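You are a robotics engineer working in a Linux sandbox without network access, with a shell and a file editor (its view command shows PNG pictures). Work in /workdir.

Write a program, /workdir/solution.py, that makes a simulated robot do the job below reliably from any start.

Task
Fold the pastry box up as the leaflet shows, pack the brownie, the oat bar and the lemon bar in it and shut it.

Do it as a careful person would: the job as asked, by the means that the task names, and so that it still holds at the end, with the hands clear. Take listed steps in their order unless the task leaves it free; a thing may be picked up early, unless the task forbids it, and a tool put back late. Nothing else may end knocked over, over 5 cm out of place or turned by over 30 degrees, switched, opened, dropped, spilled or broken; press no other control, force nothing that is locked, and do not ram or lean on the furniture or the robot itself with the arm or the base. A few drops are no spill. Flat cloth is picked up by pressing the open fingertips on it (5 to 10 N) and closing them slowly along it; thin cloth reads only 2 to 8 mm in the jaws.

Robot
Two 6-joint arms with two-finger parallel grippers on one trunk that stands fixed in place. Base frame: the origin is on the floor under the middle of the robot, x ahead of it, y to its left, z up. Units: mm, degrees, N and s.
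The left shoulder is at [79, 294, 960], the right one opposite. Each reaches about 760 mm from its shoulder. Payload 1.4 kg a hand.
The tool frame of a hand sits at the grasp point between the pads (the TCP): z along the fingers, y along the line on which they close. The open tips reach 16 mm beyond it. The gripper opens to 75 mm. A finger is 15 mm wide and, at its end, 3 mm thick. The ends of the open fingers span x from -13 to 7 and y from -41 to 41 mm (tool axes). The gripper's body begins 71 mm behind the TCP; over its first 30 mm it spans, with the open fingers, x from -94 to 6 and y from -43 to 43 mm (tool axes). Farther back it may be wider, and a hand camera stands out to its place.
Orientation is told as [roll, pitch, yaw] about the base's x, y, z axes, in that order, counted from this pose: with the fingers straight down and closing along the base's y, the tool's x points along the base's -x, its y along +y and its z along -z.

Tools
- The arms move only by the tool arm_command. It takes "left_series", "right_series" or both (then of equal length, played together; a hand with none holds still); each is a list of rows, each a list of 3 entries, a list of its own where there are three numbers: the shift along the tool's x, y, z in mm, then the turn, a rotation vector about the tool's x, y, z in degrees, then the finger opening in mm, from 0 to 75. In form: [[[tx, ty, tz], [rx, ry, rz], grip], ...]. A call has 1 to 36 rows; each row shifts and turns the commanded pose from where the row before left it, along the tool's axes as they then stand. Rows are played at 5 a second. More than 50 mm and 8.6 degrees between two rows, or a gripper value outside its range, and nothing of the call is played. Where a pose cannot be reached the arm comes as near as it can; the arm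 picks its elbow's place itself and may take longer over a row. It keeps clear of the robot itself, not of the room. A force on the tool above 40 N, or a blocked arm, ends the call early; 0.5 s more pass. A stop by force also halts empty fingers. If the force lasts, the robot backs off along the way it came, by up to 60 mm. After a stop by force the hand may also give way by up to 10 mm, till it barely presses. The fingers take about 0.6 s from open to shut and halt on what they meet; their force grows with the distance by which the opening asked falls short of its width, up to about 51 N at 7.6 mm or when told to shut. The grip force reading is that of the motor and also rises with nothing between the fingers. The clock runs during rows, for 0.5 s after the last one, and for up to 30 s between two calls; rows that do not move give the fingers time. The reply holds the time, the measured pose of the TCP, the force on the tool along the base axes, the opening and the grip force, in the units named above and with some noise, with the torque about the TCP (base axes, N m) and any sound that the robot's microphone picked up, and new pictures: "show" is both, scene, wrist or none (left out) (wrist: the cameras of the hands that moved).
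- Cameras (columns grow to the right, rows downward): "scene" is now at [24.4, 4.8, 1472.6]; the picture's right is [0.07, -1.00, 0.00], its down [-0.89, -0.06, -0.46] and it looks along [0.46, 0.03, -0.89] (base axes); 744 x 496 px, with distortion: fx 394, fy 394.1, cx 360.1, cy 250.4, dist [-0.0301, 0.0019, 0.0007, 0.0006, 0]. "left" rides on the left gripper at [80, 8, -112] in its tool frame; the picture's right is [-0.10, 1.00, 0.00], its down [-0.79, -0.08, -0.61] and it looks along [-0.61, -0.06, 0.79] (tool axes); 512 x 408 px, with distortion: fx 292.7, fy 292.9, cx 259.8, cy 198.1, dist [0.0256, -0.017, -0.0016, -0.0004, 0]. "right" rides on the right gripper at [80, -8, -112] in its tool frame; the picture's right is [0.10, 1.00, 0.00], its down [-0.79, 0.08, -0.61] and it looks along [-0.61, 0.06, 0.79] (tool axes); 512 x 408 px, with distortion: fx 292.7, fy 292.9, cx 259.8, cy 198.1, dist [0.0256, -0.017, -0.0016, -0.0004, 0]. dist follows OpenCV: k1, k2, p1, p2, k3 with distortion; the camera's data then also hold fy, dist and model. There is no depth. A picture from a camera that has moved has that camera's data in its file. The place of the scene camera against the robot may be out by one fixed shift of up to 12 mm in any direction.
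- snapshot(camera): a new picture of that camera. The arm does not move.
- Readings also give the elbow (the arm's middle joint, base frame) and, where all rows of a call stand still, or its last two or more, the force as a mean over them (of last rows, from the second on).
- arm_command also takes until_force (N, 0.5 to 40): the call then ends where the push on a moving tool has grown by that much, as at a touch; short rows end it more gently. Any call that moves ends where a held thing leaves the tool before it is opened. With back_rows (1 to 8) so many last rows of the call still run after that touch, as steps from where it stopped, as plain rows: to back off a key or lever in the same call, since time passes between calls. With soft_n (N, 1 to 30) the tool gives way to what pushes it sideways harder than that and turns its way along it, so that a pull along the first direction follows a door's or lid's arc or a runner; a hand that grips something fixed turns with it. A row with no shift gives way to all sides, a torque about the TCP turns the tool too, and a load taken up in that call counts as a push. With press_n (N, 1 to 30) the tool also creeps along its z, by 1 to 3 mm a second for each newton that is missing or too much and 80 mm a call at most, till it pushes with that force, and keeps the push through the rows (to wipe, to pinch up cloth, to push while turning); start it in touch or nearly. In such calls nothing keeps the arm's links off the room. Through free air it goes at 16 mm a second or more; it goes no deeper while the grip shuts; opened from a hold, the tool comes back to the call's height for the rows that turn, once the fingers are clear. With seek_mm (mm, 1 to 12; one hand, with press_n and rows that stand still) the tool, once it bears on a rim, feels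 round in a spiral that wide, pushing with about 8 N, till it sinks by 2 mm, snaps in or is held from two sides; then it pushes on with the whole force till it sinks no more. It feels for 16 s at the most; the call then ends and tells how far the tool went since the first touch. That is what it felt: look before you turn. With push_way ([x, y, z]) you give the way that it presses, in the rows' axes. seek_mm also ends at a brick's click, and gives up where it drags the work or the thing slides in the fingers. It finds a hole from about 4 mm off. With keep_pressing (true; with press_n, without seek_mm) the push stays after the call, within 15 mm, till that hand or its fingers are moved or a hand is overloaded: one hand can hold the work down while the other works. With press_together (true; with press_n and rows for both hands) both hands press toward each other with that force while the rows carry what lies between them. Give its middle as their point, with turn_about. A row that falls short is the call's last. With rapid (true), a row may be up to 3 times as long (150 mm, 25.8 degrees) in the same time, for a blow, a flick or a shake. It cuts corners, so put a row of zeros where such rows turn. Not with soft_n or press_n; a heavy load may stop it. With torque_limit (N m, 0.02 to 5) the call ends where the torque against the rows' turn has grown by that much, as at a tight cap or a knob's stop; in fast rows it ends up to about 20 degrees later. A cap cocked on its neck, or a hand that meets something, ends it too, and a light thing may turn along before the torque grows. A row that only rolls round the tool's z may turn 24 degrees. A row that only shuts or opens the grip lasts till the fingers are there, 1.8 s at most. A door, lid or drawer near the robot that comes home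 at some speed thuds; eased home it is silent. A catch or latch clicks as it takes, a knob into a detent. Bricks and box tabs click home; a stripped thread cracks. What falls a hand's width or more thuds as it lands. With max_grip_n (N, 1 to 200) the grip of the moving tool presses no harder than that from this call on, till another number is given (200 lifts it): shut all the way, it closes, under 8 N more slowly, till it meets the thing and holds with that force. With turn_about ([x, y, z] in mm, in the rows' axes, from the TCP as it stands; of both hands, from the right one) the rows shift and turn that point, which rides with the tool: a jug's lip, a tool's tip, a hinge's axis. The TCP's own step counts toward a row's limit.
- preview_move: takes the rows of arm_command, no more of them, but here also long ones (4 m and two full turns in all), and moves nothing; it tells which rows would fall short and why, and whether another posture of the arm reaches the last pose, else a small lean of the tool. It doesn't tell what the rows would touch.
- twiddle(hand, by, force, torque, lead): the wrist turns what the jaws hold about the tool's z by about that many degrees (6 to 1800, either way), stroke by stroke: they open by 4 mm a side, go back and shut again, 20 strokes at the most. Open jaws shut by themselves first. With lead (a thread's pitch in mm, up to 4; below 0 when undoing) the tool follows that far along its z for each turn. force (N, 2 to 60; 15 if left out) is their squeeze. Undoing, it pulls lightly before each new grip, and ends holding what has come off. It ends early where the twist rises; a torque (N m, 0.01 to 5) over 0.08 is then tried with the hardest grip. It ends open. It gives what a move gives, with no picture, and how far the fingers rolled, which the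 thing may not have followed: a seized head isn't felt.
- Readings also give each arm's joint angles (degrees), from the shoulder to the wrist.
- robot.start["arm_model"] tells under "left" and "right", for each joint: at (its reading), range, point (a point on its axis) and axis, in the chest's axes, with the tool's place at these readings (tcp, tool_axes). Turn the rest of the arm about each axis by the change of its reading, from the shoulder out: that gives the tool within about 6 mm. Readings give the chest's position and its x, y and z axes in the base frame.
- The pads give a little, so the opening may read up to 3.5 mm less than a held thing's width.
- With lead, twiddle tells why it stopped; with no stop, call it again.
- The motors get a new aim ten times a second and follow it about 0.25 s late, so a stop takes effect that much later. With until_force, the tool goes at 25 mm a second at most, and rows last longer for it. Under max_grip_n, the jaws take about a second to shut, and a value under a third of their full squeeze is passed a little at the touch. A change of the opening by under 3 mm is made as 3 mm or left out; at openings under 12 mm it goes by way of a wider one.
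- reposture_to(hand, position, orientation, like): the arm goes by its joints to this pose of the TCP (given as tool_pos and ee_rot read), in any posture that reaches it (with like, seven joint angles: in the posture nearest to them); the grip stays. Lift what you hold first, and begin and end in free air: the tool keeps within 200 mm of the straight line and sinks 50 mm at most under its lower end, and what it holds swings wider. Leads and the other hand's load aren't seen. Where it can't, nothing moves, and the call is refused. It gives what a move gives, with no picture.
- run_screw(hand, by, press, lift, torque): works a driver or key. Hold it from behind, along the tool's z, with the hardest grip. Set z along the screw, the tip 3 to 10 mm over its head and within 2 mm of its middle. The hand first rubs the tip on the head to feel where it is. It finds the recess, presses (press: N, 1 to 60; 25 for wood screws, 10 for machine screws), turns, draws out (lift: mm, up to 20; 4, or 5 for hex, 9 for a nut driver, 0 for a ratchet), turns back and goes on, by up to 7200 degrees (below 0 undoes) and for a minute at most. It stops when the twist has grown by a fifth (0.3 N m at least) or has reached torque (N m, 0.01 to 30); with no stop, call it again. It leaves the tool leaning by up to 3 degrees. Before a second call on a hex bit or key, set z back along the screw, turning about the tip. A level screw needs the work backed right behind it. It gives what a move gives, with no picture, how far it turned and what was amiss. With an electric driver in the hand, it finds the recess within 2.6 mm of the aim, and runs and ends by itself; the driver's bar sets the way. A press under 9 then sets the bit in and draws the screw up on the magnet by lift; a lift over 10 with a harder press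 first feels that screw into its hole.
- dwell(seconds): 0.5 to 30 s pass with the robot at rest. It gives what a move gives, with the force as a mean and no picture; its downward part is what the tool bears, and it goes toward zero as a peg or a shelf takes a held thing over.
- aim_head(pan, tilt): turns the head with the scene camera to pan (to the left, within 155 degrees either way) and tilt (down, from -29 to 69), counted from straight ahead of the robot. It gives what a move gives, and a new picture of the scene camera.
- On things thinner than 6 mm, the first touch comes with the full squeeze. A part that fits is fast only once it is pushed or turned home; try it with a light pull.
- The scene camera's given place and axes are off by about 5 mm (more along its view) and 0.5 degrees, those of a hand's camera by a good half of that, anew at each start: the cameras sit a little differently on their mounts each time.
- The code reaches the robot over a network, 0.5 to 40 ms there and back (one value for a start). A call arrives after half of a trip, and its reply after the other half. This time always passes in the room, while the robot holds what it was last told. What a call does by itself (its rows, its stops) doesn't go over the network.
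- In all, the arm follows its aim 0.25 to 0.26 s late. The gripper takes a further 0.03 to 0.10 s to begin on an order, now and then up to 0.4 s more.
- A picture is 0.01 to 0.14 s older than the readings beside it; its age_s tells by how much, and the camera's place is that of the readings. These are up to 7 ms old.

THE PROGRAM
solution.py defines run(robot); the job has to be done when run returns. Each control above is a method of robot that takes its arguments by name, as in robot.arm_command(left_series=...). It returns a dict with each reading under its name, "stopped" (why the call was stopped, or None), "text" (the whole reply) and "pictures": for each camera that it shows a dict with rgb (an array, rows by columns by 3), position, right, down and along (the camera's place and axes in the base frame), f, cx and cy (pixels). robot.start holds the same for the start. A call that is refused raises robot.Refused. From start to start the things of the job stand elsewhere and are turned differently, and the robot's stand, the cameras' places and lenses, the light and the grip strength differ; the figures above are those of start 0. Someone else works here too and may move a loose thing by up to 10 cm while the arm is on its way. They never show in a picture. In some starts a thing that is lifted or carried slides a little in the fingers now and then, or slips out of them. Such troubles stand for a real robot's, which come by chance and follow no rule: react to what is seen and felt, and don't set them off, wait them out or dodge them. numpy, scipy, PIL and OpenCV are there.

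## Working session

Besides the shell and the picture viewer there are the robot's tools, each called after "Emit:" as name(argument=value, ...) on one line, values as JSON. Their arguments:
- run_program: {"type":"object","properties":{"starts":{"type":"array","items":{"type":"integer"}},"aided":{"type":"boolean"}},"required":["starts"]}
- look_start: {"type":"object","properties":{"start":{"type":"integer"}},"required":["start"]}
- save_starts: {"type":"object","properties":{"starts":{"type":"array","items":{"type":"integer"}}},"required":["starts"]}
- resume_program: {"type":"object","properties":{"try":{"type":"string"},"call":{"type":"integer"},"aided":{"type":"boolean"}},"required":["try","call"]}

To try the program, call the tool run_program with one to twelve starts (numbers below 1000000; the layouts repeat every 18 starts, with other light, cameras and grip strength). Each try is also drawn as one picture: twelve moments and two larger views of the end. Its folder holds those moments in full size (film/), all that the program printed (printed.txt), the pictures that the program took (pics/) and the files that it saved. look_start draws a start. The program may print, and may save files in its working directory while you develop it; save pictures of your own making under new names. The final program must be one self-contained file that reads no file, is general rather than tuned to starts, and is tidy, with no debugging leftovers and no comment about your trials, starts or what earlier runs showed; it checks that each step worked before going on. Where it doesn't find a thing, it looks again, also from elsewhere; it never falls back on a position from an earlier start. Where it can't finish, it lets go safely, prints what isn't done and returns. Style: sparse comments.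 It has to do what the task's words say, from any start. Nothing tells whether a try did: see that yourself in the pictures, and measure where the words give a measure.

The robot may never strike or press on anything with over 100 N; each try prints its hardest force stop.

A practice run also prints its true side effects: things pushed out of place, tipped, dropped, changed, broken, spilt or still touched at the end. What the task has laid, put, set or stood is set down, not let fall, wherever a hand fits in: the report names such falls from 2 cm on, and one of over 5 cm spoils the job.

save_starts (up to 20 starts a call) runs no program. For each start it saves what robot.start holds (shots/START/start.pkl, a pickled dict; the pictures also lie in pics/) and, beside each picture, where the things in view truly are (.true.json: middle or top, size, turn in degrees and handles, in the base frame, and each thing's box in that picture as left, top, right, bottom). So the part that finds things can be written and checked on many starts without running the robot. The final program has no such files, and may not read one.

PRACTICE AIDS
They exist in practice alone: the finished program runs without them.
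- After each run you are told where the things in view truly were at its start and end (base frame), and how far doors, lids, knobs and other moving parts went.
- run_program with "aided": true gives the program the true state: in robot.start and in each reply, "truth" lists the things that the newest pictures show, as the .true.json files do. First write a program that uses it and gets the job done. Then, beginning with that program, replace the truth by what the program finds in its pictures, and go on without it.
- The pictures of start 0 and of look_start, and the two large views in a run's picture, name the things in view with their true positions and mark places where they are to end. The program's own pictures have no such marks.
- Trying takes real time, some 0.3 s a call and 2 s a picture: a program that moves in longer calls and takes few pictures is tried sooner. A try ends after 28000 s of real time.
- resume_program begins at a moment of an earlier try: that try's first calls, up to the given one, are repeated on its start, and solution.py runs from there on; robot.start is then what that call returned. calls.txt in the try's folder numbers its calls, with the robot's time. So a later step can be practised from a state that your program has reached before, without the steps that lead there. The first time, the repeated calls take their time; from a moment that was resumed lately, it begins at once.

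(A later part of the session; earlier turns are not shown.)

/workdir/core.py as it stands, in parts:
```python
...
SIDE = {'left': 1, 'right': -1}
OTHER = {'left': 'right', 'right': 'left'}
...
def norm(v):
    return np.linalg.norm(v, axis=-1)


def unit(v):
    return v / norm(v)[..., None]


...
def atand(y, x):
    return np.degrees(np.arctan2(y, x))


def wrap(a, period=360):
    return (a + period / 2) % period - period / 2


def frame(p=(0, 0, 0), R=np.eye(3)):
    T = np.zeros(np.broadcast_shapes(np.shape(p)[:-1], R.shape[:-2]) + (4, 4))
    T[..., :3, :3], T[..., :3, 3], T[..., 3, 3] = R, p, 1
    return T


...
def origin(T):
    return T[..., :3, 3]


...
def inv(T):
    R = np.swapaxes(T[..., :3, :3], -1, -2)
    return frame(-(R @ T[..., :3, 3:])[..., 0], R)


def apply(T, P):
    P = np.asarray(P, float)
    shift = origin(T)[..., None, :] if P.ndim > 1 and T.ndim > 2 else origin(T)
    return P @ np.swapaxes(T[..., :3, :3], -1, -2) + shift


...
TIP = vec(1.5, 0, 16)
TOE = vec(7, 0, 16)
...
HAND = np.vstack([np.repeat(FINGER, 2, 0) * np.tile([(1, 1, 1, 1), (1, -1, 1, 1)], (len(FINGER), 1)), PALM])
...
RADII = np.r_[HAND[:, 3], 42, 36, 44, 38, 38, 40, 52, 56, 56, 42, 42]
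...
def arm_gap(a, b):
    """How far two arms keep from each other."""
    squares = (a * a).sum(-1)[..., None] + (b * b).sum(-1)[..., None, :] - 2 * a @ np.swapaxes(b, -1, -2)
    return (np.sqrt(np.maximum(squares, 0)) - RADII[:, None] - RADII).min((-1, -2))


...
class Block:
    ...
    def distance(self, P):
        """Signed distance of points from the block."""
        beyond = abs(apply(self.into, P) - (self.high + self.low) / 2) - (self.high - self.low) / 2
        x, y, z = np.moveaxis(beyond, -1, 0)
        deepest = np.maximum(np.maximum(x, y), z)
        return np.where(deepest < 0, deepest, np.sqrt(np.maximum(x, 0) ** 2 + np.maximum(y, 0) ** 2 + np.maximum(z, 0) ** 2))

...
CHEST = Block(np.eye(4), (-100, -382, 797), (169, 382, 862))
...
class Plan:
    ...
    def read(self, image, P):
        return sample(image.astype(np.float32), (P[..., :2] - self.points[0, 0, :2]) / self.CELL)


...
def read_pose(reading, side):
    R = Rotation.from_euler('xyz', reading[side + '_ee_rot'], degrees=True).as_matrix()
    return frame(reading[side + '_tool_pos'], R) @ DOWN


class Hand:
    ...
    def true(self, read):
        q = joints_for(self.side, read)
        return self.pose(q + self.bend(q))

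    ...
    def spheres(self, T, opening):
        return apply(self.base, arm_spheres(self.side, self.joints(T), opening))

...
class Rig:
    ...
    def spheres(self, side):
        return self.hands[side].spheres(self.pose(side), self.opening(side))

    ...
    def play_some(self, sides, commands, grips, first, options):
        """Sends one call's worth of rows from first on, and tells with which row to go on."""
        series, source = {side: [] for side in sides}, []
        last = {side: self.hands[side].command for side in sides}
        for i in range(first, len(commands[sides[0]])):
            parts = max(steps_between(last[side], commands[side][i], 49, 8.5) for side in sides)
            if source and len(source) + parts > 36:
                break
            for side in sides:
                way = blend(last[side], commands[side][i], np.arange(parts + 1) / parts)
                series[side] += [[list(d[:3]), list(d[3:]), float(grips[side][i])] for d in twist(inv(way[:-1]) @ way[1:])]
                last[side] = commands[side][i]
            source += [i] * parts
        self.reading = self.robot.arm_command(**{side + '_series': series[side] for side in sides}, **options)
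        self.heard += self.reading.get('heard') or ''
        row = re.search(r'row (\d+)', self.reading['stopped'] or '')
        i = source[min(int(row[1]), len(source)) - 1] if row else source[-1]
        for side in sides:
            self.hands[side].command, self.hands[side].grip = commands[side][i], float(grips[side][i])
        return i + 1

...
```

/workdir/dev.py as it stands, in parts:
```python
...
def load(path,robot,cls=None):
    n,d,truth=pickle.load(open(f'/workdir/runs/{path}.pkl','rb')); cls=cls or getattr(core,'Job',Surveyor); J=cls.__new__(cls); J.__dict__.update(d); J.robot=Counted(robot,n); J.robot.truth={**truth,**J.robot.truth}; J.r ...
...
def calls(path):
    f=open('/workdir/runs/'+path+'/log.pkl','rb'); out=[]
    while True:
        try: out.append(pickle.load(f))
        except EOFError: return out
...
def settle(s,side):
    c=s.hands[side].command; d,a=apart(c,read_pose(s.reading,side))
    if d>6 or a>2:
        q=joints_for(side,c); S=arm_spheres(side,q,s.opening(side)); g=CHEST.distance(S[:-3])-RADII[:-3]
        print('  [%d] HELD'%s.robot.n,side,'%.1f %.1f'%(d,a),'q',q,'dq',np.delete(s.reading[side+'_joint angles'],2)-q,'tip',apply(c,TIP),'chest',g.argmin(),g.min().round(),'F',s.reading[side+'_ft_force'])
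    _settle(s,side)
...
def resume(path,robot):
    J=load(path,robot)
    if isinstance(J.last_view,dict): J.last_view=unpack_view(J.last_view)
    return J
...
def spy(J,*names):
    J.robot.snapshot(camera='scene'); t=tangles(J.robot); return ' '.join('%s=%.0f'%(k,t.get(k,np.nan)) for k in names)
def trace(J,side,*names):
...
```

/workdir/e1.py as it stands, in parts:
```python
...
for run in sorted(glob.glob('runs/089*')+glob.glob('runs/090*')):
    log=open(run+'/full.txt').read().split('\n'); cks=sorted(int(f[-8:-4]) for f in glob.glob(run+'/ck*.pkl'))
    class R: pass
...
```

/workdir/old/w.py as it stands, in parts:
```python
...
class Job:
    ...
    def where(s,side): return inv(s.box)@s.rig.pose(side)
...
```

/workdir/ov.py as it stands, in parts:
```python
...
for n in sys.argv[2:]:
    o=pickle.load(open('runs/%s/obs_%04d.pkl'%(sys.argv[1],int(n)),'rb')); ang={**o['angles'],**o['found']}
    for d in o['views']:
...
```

View /workdir/v/a.png

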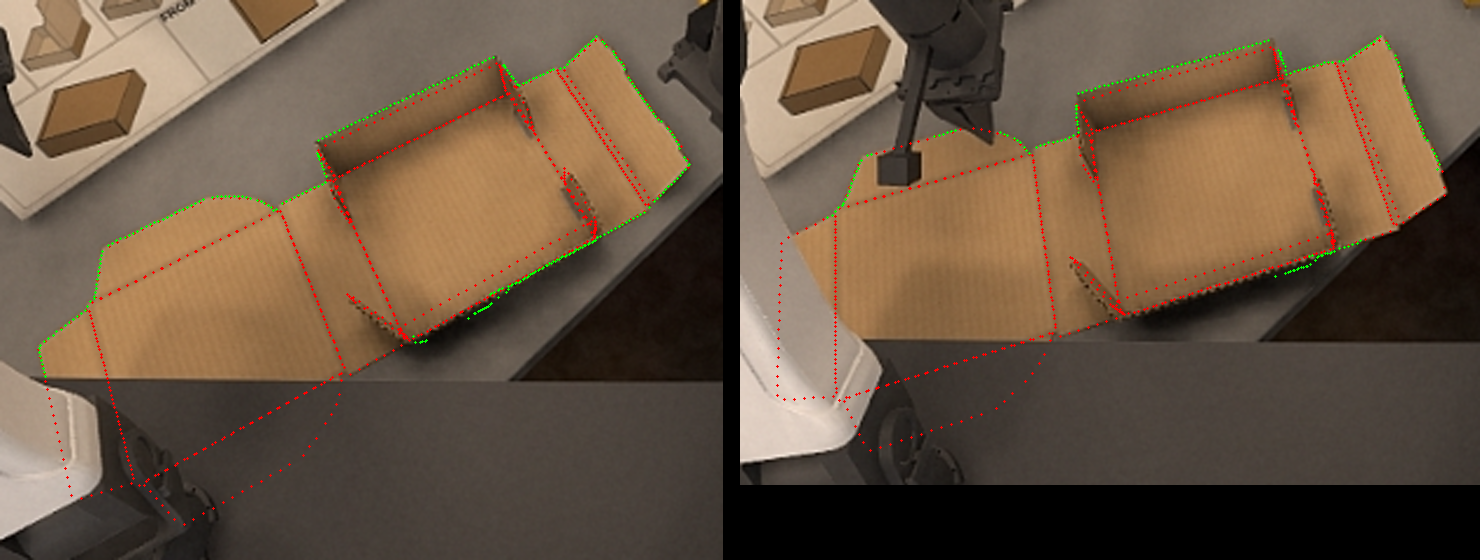

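```bash
cd /workdir; cat > sl.py <<'E'
# sl.py runs: how far each finger slipped on the card in each slide
from dev import *
import glob,re
class R: start={'truth':[]}; Refused=Exception
for run in [r for g in sys.argv[1:] for r in sorted(glob.glob('runs/'+g))]:
    log=open(run+'/full.txt').read().split('\n'); cks=sorted(int(f[-8:-4]) for f in glob.glob(run+'/ck*.pkl')); obs=sorted(int(f[-8:-4]) for f in glob.glob(run+'/obs*.pkl')); C={c[0]:c for c in calls(run[5:])}
    a=None
    for l in log:
        m=re.match(r'\[(\d+)\] (slide|rubbed)',l)
        if m and m[2]=='slide': a=int(m[1]); count=l.split()[2]
        elif m:
            b=int(m[1]); J=resume(run[5:]+'/ck%04d'%max([c for c in cks if c<=a] or cks[:1]),R()); n0=max(n for n in range(a,b) if C[n][1]=='snapshot')
            if not [o for o in obs if o>b] or not [o for o in obs if o<=a]: continue
            o0=pickle.load(open(run+'/obs_%04d.pkl'%max(o for o in obs if o<=a),'rb')); o1=pickle.load(open(run+'/obs_%04d.pkl'%min(o for o in obs if o>b),'rb'))
            sh=frame(origin(o0['box'])-origin(o0['tbox'])); B0,B1=sh@o0['tbox'],sh@o1['tbox']; s='%s %d n%s'%(run[5:].replace('start',''),a,count)
            for side in SIDE:
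                h=J.hands[side]; last=max(n for n in range(a,n0) if C[n][1]=='arm_command'); T0,T1=h.true(read_pose(C[last][3],side)),h.true(read_pose(C[b][3],side))
                p0,p1=apply(inv(B0)@T0,TOE),apply(inv(B1)@T1,TOE); w=apply(T1,TOE)-apply(T0,TOE); wt=apply(T0[:3,:3].T@w,0) if 0 else T0[:3,:3].T@unit(w)
                F=np.array([C[n][3][side+'_ft_force'] for n in range(n0+1,b+1) if C[n][1]=='arm_command'])
                s+=' | at %4.0f %4.0f went %3.0f slip %3.0f p%2.0f dir %4.0f Fz %2.0f..%2.0f Fh %.0f'%(*p0[:2],norm(w),norm((p1-p0)[:2]),np.degrees(np.arccos(-T0[2,2])),wrap(atand(w[1],w[0])-atand(-T0[1,0],-T0[0,0])),F[:,2].min(),np.median(F[:,2]),np.median(norm(F[:,:2])))
            print(s)
E
python3 sl.py '089*' '090*'
```

```text
089_0 176 n43 | at   -0  126 went  40 slip  10 p 0 dir -121 Fz  3..11 Fh 4 | at  -63 -190 went 167 slip  36 p30 dir    6 Fz  8..10 Fh 6
089_0 199 n15 | at   62  125 went  19 slip   6 p 0 dir -124 Fz  9..12 Fh 6 | at  -61 -124 went  25 slip   8 p15 dir   13 Fz  8.. 9 Fh 7
089_0 412 n31 | at   60  126 went 104 slip  25 p 0 dir  -70 Fz  7.. 8 Fh 6 | at  -63 -125 went  92 slip  15 p15 dir -162 Fz 10..11 Fh 6
089_0 432 n8 | at    1  189 went  28 slip  10 p 0 dir  -40 Fz  8..10 Fh 5 | at  -63 -125 went  15 slip   3 p 0 dir -176 Fz 11..14 Fh 7
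089_0 487 n28 | at   -1  190 went  13 slip   5 p 0 dir  -93 Fz  5.. 7 Fh 3 | at  -63 -126 went  91 slip   5 p 0 dir -156 Fz 10..16 Fh 9
089_5 180 n37 | at   61  125 went 102 slip   4 p 0 dir  -76 Fz 12..21 Fh 9 | at  -64 -188 went  81 slip  24 p30 dir  -16 Fz  8..10 Fh 6
089_5 238 n44 | at    2  125 went 145 slip   8 p 0 dir  153 Fz  7..19 Fh 7 | at  -63 -187 went  95 slip  30 p30 dir  156 Fz  6.. 9 Fh 7
089_5 259 n12 | at    0  125 went  10 slip   2 p 0 dir   83 Fz  6..17 Fh 3 | at  -61 -189 went  32 slip  12 p15 dir  147 Fz  8..10 Fh 6
089_5 380 n30 | at   -1  190 went 127 slip  21 p 0 dir -127 Fz  2..13 Fh 6 | at  -62 -126 went 131 slip  17 p15 dir -136 Fz  9..11 Fh 6
089_5 480 n18 | at    2  191 went  35 slip   8 p 0 dir -102 Fz 14..17 Fh 5 | at  -63 -126 went  93 slip  21 p 0 dir -148 Fz 14..16 Fh 10
090_16 209 n58 | at   -0  125 went 129 slip  21 p 0 dir -121 Fz 10..13 Fh 6 | at  -62 -127 went 183 slip  94 p29 dir   25 Fz  1.. 8 Fh 8
090_16 235 n34 | at   -1  125 went  20 slip   6 p 0 dir  -87 Fz  3..11 Fh 6 | at  -61 -189 went 123 slip  26 p42 dir   25 Fz  6.. 8 Fh 4
090_16 457 n39 | at   -1  126 went  81 slip  17 p 0 dir   42 Fz  4.. 9 Fh 3 | at  -63 -123 went 150 slip  35 p30 dir -152 Fz  8.. 9 Fh 6
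090_16 478 n30 | at   60  250 went 136 slip  63 p 0 dir  -67 Fz  7.. 9 Fh 6 | at  -63  -60 went  70 slip  16 p 0 dir  177 Fz 14..15 Fh 7
090_16 495 n12 | at  -62  190 went  46 slip  29 p 0 dir   90 Fz  4.. 9 Fh 3 | at   -2 -125 went  32 slip   9 p 0 dir -118 Fz 13..13 Fh 8
090_16 512 n7 | at  -63  191 went  35 slip  20 p 0 dir   88 Fz  6.. 9 Fh 5 | at   -1 -125 went   7 slip   4 p 0 dir  -89 Fz 12..14 Fh 5
090_18 173 n61 | at   60   60 went  83 slip  10 p 0 dir -141 Fz 12..16 Fh 7 | at  -62 -189 went 218 slip  83 p42 dir   10 Fz  4.. 8 Fh 5
090_18 202 n28 | at  -60 -189 went  85 slip  20 p30 dir   85 Fz  8..10 Fh 6 | at   57   61 went  12 slip  14 p42 dir  114 Fz  4.. 6 Fh 6
090_18 222 n7 | at   61 -190 went  21 slip   9 p15 dir  169 Fz 10..10 Fh 8 | at  -61   61 went   8 slip   5 p15 dir -146 Fz 11..11 Fh 5
090_18 445 n58 | at    4  125 went 110 slip  16 p 0 dir  104 Fz  6..12 Fh 5 | at  -61 -124 went 139 slip  34 p30 dir -175 Fz  6.. 9 Fh 6
090_18 471 n13 | at    2  192 went  38 slip  22 p 0 dir  -46 Fz  4.. 6 Fh 3 | at  -60 -126 went  38 slip   8 p 0 dir -144 Fz 13..15 Fh 7
090_18 487 n6 | at    3  193 went  22 slip  16 p 0 dir    0 Fz  5.. 5 Fh 7 | at  -61 -125 went   5 slip   4 p 0 dir  -98 Fz 14..14 Fh 5
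090_18 563 n31 | at    2  253 went 119 slip  50 p 0 dir -107 Fz  5.. 6 Fh 5 | at  -61  -61 went  96 slip  17 p 0 dir -174 Fz 12..14 Fh 6
090_18 582 n11 | at  -55  253 went  47 slip  28 p 0 dir  -58 Fz  5.. 6 Fh 5 | at  -61  -62 went  13 slip   6 p 0 dir -177 Fz 11..13 Fh 6
090_21 184 n65 | at   -1  124 went  97 slip  35 p 0 dir -107 Fz  7..12 Fh 6 | at  -64 -191 went 191 slip  35 p29 dir   16 Fz  7..10 Fh 5
090_21 220 n16 | at   -2  125 went  30 slip   8 p 0 dir  -67 Fz  8..12 Fh 6 | at  -58 -190 went  34 slip  12 p30 dir   30 Fz  7.. 8 Fh 5
090_21 474 n48 | at   60  126 went  88 slip  31 p 0 dir  -67 Fz  2.. 7 Fh 5 | at  -61  -60 went 132 slip  43 p15 dir  151 Fz  8..12 Fh 6
090_21 497 n17 | at   61  190 went  49 slip  29 p 0 dir   -8 Fz  5.. 7 Fh 4 | at   -1 -126 went  58 slip  10 p 0 dir -161 Fz 12..12 Fh 8
090_23 193 n43 | at   60  125 went 108 slip   7 p 0 dir  -75 Fz  8..13 Fh 7 | at  -64 -187 went  85 slip  21 p29 dir  -15 Fz  7..11 Fh 5
090_23 249 n43 | at   -1  125 went 147 slip  17 p 0 dir  155 Fz  8..13 Fh 6 | at  -62 -124 went  75 slip  12 p29 dir  125 Fz  6.. 8 Fh 5
090_23 272 n8 | at   60  188 went  46 slip  36 p15 dir  -44 Fz -1.. 3 Fh 4 | at  -62 -124 went  14 slip   6 p15 dir  133 Fz 12..13 Fh 6
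090_23 435 n25 | at   57  250 went 103 slip  25 p 0 dir  -47 Fz  9..11 Fh 6 | at  -63  -61 went 126 slip  27 p29 dir  -80 Fz  9..10 Fh 6
090_23 453 n7 | at   58  251 went  23 slip   6 p 0 dir  -68 Fz 10..10 Fh 6 | at  -62  -60 went  29 slip   8 p29 dir  -70 Fz 12..13 Fh 6
090_23 518 n28 | at   57  251 went  16 slip   2 p 0 dir -140 Fz 11..12 Fh 2 | at  -61  -59 went 125 slip  29 p30 dir  164 Fz  7..12 Fh 8
090_23 539 n22 | at   -4  192 went  16 slip   6 p 0 dir  -92 Fz 10..13 Fh 2 | at  -60 -125 went 117 slip  27 p 0 dir -146 Fz 14..19 Fh 10
090_25 255 n67 | at   58   60 went 289 slip  60 p42 dir  165 Fz  5.. 6 Fh 5 | at  -61 -189 went 201 slip  36 p 0 dir   59 Fz  7.. 9 Fh 4
090_25 280 n15 | at   58  126 went  69 slip   8 p 0 dir -123 Fz 11..16 Fh 8 | at  -57 -192 went  40 slip   8 p 0 dir   54 Fz  7.. 7 Fh 4
090_25 469 n45 | at  125  250 went 259 slip  25 p 0 dir  -52 Fz  6.. 8 Fh 5 | at  -60 -125 went 192 slip  21 p 0 dir -115 Fz  7.. 9 Fh 5
090_27 145 n27 | at   -0  125 went 131 slip  24 p 0 dir   69 Fz  7.. 8 Fh 5 | at  -61 -190 went  99 slip  17 p 0 dir  -80 Fz  7.. 8 Fh 4
090_27 371 n16 | at    2  190 went  21 slip   1 p 0 dir -128 Fz  8.. 9 Fh 1 | at    3 -127 went  84 slip  26 p 0 dir -179 Fz 12..13 Fh 8
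```

```bash
cd /workdir; cat > e1.py <<'E'
from dev import *
class R: start={'truth':[]}; Refused=Exception
import glob,re
for run in sorted(glob.glob('runs/08[6-9]*')+glob.glob('runs/09*')):
    try: log=open(run+'/full.txt').read()
    except: continue
    ns=[(int(a),b) for a,b in re.findall(r'\[(\d+)\] +(?:TEXT )?(?:\w+ )?the (\w+ \w+) leant',log)]
    if not ns: continue
    cks=sorted(int(f[-8:-4]) for f in glob.glob(run+'/ck*.pkl')); C={c[0]:c for c in calls(run[5:])}
    for n,what in ns:
        J=resume(run[5:]+'/ck%04d'%max([c for c in cks if c<=n] or cks[:1]),R()); side=what.split()[0]; r=C[n][3]; h=J.hands[side]
        T=h.true(read_pose(r,side)); S=h.spheres(T,r[side+'_opening']); O=J.hands[OTHER[side]].spheres(J.hands[OTHER[side]].true(read_pose(r,OTHER[side])),10)
        g=lambda d:'%d@%d'%((d-RADII).min(),(d-RADII).argmin()-len(HAND))
        print(run[5:],n,what,np.round(r[side+'_joint angles']),'chest',g(CHEST.distance(S)),'table',g(np.where(np.arange(len(S))<len(HAND),999,S[:,2]-740)),'room',[g(b.distance(S)) for b in J.blocks],'arms %d'%arm_gap(S,O), 'tip',apply(T,TIP))
E
python3 e1.py; grep -h "leant" runs/09*/full.txt | head -5
```

```text
088_start4 168 left forearm [ 23.  61.   0.  84.  77.  47. -54.] chest 79@-36 table 46@0 room ['379@2', '365@10', '212@0', '158@0'] arms 295 tip [261.8 105.4 763.1]
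090_start27 564 left forearm [ 38.  68.   0.  79.  81. 134.  62.] chest 59@-2 table 11@0 room ['325@2', '395@10', '188@-17', '153@-25'] arms 121 tip [337.4 212.6 748.7]
090_start27 565 left forearm [ 38.  68.   0.  79.  81. 134.  62.] chest 59@-2 table 11@0 room ['325@2', '395@10', '188@-17', '153@-25'] arms 121 tip [337.4 212.3 748.6]
090_start27 566 left forearm [ 11.  18.   0. 136.  12.  88.  21.] chest 37@-2 table 167@1 room ['486@0', '309@10', '117@-10', '119@-17'] arms 339 tip [335.8 226.9 755.8]
  [564] the left forearm leant on something, up to 7 N 
  [565] the left forearm leant on something, up to 7 N 
  [566] the left forearm leant on something, up to 7 N 
```

```bash
cd /workdir && wc -l src/* && cat src/j_tray.py
```

```text
   179 src/a_math.py
   116 src/b_arm.py
   194 src/c_box.py
    83 src/d_view.py
   273 src/e_find.py
   375 src/f_rig.py
   293 src/g_survey.py
   206 src/h_cakes.py
   321 src/i_plan.py
   284 src/j_tray.py
   242 src/k_lid.py
    84 src/l_run.py
  2650 total
# ---------------------------------------------------------------- folding the tray
# Card springs back: a crease keeps about 0.63 of what it was bent beyond its first 11 degrees.

def kept(angle):
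    return max(0.63 * (angle - 11), 0)


def on_panel(along, angle, r, n=0):
    """In a crease's frame: the point r out on its panel and n over it."""
    return vec(along, r * cosd(angle) - n * sind(angle), r * sind(angle) + n * cosd(angle))


WIDTH = {'far side': 55.3, 'near side': 55.3, 'inner': 53.5}
SPAN = {'far side': 60, 'near side': 60, 'inner': 20}


class Pinch(Step):
    """Takes a lying panel between crease and edge and rolls it up as far as the grip lasts."""

    def __init__(self, angles, name):
        self.name, self.start, self.crease = name, angles.get(name, 0), hinge(angles, name)
        self.after, self.root = {**angles, name: 36}, np.interp(self.start, (8, 18), (1, -2))
        self.above = 30 + 40 * sind(self.start)
        options = combinations(np.linspace(-SPAN[name], SPAN[name], 5), (1, -1), (40, 48, 58))
        along, flip, top = options.T[..., None]
        lean = top * (0, 0, 0.5, 1)
        self.sketch(options, abs(along) / 20 + (58 - top) / 2, back_off(self.pose(along, flip, lean, 62), (self.above, 0, 0, 0)), 62,
                    {**angles, name: self.start + lean}, with_children([name]))

    def pose(self, along, flip, lean, opening):
        return self.crease @ jaws(on_panel(along, lean, self.root, CARD / 2), lean - np.degrees(2.7 / opening), opening, flip)

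    def do(self, job, side, along, flip, top):
        width, press = WIDTH[self.name] * cosd(self.start) - self.root, -22 * Z

        def pose(lean, opening=width):
            return job.box @ self.pose(along, flip, lean, opening)

        job.approach(side, pose(0, width + 7), width + 7, self.above)
        job.go(side, pose(0, width + 7), force=ramp(press, 5, 2))
        job.go(side, pose(0, width + vec(4, 0, 0, 0, 0, 0)), width - 7, press, max_grip_n=14)
        if self.start > 8 and job.squeeze(side) < 8:
            job.go(side, pose(0, np.full(6, width - 4)), width - 16, press)
        lean, top, rate = 0, min(top, round(78 - self.start)), 0.25 if self.start < 10 else 0.5
        while lean < top and job.squeeze(side) > 2.5:
            leans = np.arange(lean, min(top, lean + 4) + 0.01, rate)[1:] if lean else np.arange(1.0, 8)
            job.go(side, pose(leans), force=press, point=TIP + (inner_tip(width, flip) - TIP) * np.minimum(leans / 3, 1)[:, None])
            lean = leans[-1]
        held = job.squeeze(side) > 2.5
        job.note('pinched', lean, held, job.opening(side))
        job.angles[self.name] = max(self.start, kept(self.start + lean - (0 if held else 4)))
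        if held:
            job.wait(4)
            leans = np.arange(lean, 0.45 * lean, -3)
            job.go(side, pose(leans), force=press, point=inner_tip(width, flip))
            lean = leans[-1]
        job.go(side, up(vec(0, 3, 3, 3, 3)) @ pose(lean), [job.hands[side].grip] * 2 + [width + 10])
        job.withdraw(side, 35)
        return {self.name: 2 if held else 4}


def squeeze_pose(crease, along, flip, opening, height=CARD / 2):
    return crease @ jaws(vec(along, -1.5, height), 0, opening, flip)


def squeeze_up(job, side, name, along, flip):
    """Shuts the jaws on a propped panel, which stands it upright between them."""
    crease = job.box @ hinge(job.angles, name)
    wide = min(71, WIDTH[name] * cosd(job.angles[name]) + 9)
    job.approach(side, squeeze_pose(crease, along, flip, wide), wide + 3, 30 + 35 * sind(job.angles[name]))
    job.go(side, squeeze_pose(crease, along, flip, wide), force=ramp(-18 * Z, 4), point=inner_tip(wide, flip))
    openings = np.r_[np.linspace(wide, 3, int(wide / 3.2) + 2), 3, 3]
    press = -Z * np.interp(openings, (20, 35), (10, 18))[:, None]
    job.go(side, squeeze_pose(crease, along, flip, openings), openings, press, inner_tip(openings, flip), max_grip_n=30)
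    job.note('squeezed', job.opening(side))
    if 7 < job.opening(side) < 32:
        job.set_grip(side, 0, 4, max_grip_n=200)
    if job.opening(side) > 9:
        job.angles[name] = 22
        raise Failed(f'the {name} did not stand up')
    job.angles[name] = kept(90)


def bend(job, side, path, name, force=None):
    """Clamps a panel, takes it along the path and holds it there: a crease needs some seconds to take its set."""
    job.go(side, path[0], [0] * 4, max_grip_n=200)
    job.note('clamped', job.opening(side))
    if not 0.8 < job.opening(side) < 7:
        raise Failed(f'missed the {name}')
    job.busy[side] = path
    job.go(side, path, force=force)
    job.wait(8)
    job.note('turned', job.opening(side))
    if job.opening(side) < 0.8:
        raise Failed(f'the {name} slipped out')


class Fold(Step):
    """Takes a propped side by its faces and bends it well past upright."""
    TOP = 152

    def __init__(self, angles, name):
        self.name, self.crease = name, hinge(angles, name)
        self.after = {**angles, **dict.fromkeys(with_children([name]), -14), name: 85}  # the ears end up bent outward
        options = combinations(np.linspace(-60, 60, 5), (1, -1), (0, -12, 12, -24, 24, -36, 36))
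        along, flip, skew = options.T[..., None]
        poses = join(back_off(squeeze_pose(self.crease, along, flip, vec(64, 64, 3)), (50, 0, 0)),
                     back_off(self.pose(along, flip, skew, vec(88, 120, self.TOP)), vec(54 / cosd(skew[:, 0]), 0, 0)))
        self.sketch(options, abs(along) / 20 + abs(skew) / 4, poses, (64, 64, 3, 30, 3, 3),
                    {**angles, name: vec(35, 35, 90, 88, 120, self.TOP)}, with_children([name]))

    def pose(self, along, flip, skew, angle):
        return self.crease @ turn(X, angle) @ by_faces(along, 15, -90, flip, skew)

    def do(self, job, side, along, flip, skew):
        def pose(angle):
            return up(np.interp(angle, (90, 130), (0, 4))) @ job.box @ self.pose(along, flip, skew, angle)

        squeeze_up(job, side, self.name, along, flip)
        job.wait(3)
        # The jaws would lift the blank if they slid up the loaded card, so they open for the higher grip.
        openings, heights = through([(3, 1.5), (48, 1.5), (48, 15), (6, 15)], (6, 3, 9))
        job.go(side, squeeze_pose(job.box @ self.crease, along, flip, openings, heights), openings, max_grip_n=200)
        job.go(side, job.box @ self.pose(along, flip, skew * np.linspace(0, 1, 7), 90), 6)
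        bend(job, side, pose(np.linspace(90, self.TOP, 16)), self.name)
        job.go(side, pose(np.linspace(self.TOP, 88, 12)))
        job.angles = self.after
        job.set_grip(side, 30)
        job.withdraw(side, 54 / cosd(skew))
        return {self.name: 2}


def outward(name):
    """Along a flap's crease, +1 or -1: toward an ear's top or a wing's front end."""
    return np.sign(PANELS[name].outline[:, 0].mean())


class Ear(Step):
    """Takes an ear by its faces from above and turns it in, in two strokes if the wrist can't do it in one."""

    def __init__(self, angles, name):
        self.name, self.before, self.side = name, dict(angles), PANELS[name].parent
        self.start, self.after = angles.get(name, 0), {**angles, name: 88}
        self.helper = Finger(angles, (0, -50, 50), (30, -20, 70, -65, 125, -125, 185, 240))
        options = combinations((1, -1), (0, 12, -12, 24, -24), (152, 147) if self.start > 20 else (152, 147, 110, 90, 70), (0, 14))
        flip, skew, top, lead = options.T[..., None]
        turned = self.start + lead + (top - self.start - lead) * (0, 0, 0.5, 1)
        self.sketch(options, abs(skew) / 4 + (152 - top) / 4 + 6 * (top < 130) + lead / 3,
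                    back_off(self.pose(flip, skew, turned), (30, 0, 0, 0)), (34, 34, 3, 3), self.folds(turned), [name, self.side])

    def folds(self, angle):
        lean = self.before[self.side]
        return {**self.before, self.name: angle, self.side: np.interp(angle - self.start, (0, 20), (lean, min(lean, 83)))}

    def pose(self, flip, skew, angle):
        s = outward(self.name)
        return unfold(self.folds(angle))[self.name] @ by_faces(40.5 * s, 45, 90 + 90 * s, flip, skew)

    def do(self, job, side, flip, skew, top, lead):
        angles = np.linspace(self.start + lead, top, int((top - self.start) / 6) + 2)
        path = job.box @ self.pose(flip, skew, angles)
        job.approach(side, path[0], 36)
        bend(job, side, path, self.name)
        job.angles[self.name] = max(kept(top), self.start)
        job.go(side, path[angles > kept(top) - 2][::-1])
        job.set_grip(side, 24)
        job.withdraw(side, 32)
        return {self.name: 2}


class Lift(Step):
    """Takes the propped inner wall by its faces and raises the front wall with it."""
    name = 'front wall'

    def __init__(self, angles):
        self.helper, self.after = Finger(angles, (0, -45, 45), (50, 70, 25, 0)), {**angles, 'front': 41, 'top': 0, 'inner': 32}
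        options = combinations((0, 20, -20), (1, -1), (0, 14, -14, 28, -28))
        along, flip, skew = options.T[..., None]
        poses = join(back_off(squeeze_pose(hinge({}, 'inner'), along, flip, vec(60, 60)), (50, 0)),
                     back_off(self.pose(along, flip, skew, vec(0, 90, 45)), (0, 0, 35)))
        shape = {**angles, 'front': vec(0, 0, 0, 90, 45), 'top': vec(0, 0, 45, 0, 10), 'inner': vec(35, 35, 45, 0, 35)}
        self.sketch(options, abs(along) / 10 + abs(skew) / 4, poses, (60, 60, 3, 3, 40), shape, FRONT_PANELS)

    def pose(self, along, flip, skew, angle, r=35):
        return unfold({'front': angle, 'top': (90 - angle) / 2, 'inner': (90 - angle) / 2})['inner'] @ by_faces(along, r, -90, flip, skew)

    def do(self, job, side, along, flip, skew):
        def pose(angle):
            return job.box @ self.pose(along, flip, skew, angle)

        squeeze_up(job, side, 'inner', along, flip)
        job.go(side, job.box @ self.pose(along, flip, skew * vec(0, 0, 0.2, 0.5, 0.8, 1), 0, vec(3, 8, 15, 22, 29, 35)), 6)
        angles = np.linspace(0, 90, 21)
        pull = 2.5 * vec(0, sind(angles), cosd(angles)) * np.minimum(angles / 20, 1)[:, None]
        bend(job, side, pose(angles), 'inner wall', pull @ job.box[:3, :3].T)
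        job.go(side, pose(np.linspace(90, 45, 9)))
        job.angles = self.after
        job.set_grip(side, 40)
        job.withdraw(side, 35)
        return {'front': 8}


class Lock(Step):
    """Turns the inner wall over the ears with open jaws and presses its tabs home with the palm."""
    name, bearing = 'inner wall', vec(0, -93, 0)
    PALM = vec(-94, 0, -64)
    # The inner fingertip's distance from the base's middle and its height, then lean, opening, share of the skew and rows.
    SWEEP = np.array([(190, 78, 0, 45, 0, 0), (100, 88, 0, 45, 0, 11), (80, 86, -12, 58, 0, 5), (66, 78, -25, 58, 0, 5),
                      (60, 66, -25, 48, 0, 5), (58, 56, -18, 43, 0, 5), (57, 49, -12.4, 42, 0, 5), (60, 38, -9, 38.5, 0.23, 7),
                      (66, 30, -3.6, 32, 0.64, 7), (72, 26, 0, 26, 1, 7)])

    def __init__(self, angles):
        self.helper = Finger(angles, (0, -45, 45), (50, 70, 25, 125))
        self.after = {**angles, **dict.fromkeys(WALLS, 90), 'grips': 3}
        options = combinations((45, 60, 72), (1, -1), (22, 18))
        along, flip, skew = options.T[..., None]
        shape = {**angles, 'front': vec(41, 41, 90, 90), 'top': vec(0, 0, 20, 80), 'inner': vec(32, 32, 60, 95)}
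        self.sketch(options, (along - 45) / 8 + (22 - skew), self.pose(along, flip, skew, *self.SWEEP[[0, 0, 3, 9], :5].T),
                    (45, 45, 58, 26), shape, FRONT_PANELS)

    def pose(self, along, flip, skew, y, z, lean, opening, share):
        return FRONT @ jaws(vec(along * flip, y, z - 2.1 * (22 - skew) * share), lean, opening, flip, skew * share)

    def do(self, job, side, along, flip, skew):
        keys = through(self.SWEEP[:, :5], self.SWEEP[1:, 5].astype(int))
        path = job.box @ self.pose(along, flip, skew, *keys)
        job.fly(side, path[0], 45)
        job.make_sure(side)
        job.busy[side] = None
        job.go(side, path, keys[3], ramp(job.box[:3, :3] @ vec(0, 1.5, -2), 12, len(path) - 12))
        job.angles.update(front=51, top=31, inner=70)
        job.heard = ''

        def press(*keys):
            force, opening = through(keys, 8)
            width = np.maximum(opening, 9.5)
            job.go(side, job.box @ self.pose(along, flip, skew, 98.3 - width, 24, 0, width, 1), opening, -force[:, None] * Z, self.PALM)
            job.note('pressed', keys[-1], job.opening(side), job.heard)

        press((0, 26), (12, 26))
        self.helper.leave(job, OTHER[side])
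        force, opening = 12, 26
        for attempt in range(7):
            try:
                press((force, opening), (20, opening / 2 + 3), (20, 6))
                force, opening = min(28 + attempt, 33), 19 if attempt % 3 == 0 else 14
                press((20, 6), (force, opening), (force, opening))
            except Stopped:
                force, opening = 5, job.opening(side)
            if job.heard.count('click') >= 2:
                job.angles = self.after
                break
        press((force, opening), (0, opening), (0, 24 if locked(job.angles) else 45))
        job.go(side, up(vec(5, 15, 30, 45)) @ job.hands[side].aim)
        del job.busy[side]
        return {} if locked(job.angles) else {'front': 15}


class Seat(Step):
    """Presses the front wall's top home with a fingertip: its tabs creep out a little at each grip."""
    name, bearing = 'front wall', vec(0, -93, 0)

    def __init__(self, angles):
        self.after = {**angles, 'grips': 0}
        options = combinations((0, 30, -30), (90, -90, 55, -55, 125, -125), (0, 12, -12, 24, -24))
        along, yaw, lean = options.T[..., None]
        self.sketch(options, abs(along) / 15 + abs(abs(yaw) - 90) / 10 + abs(lean) / 4, back_off(self.pose(along, yaw, lean), (25, 0)),
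                    (0, 0), dict(angles), FRONT_PANELS)

    def pose(self, along, yaw, lean):
        return move(along, -92, 58.5) @ attitude(yaw, 0, lean) @ frame(-TIP)

    def do(self, job, side, *option):
        T = job.box @ self.pose(*option)
        job.approach(side, T, 0, 25)
        job.go(side, T, force=ramp(-28 * Z, 8, 10))
        sunk, aimed = (origin(T)[2] - origin(pose)[2] for pose in (job.pose(side), job.hands[side].aim))
        job.note('seated', sunk, aimed)
        job.go(side, T, force=ramp(-28 * Z, 5)[::-1] + 5 * Z)
        job.withdraw(side, 25)
        if sunk > 0.55 * aimed + 4:
            raise Failed('missed the top of the front wall')
        job.angles = self.after
        return {}
```

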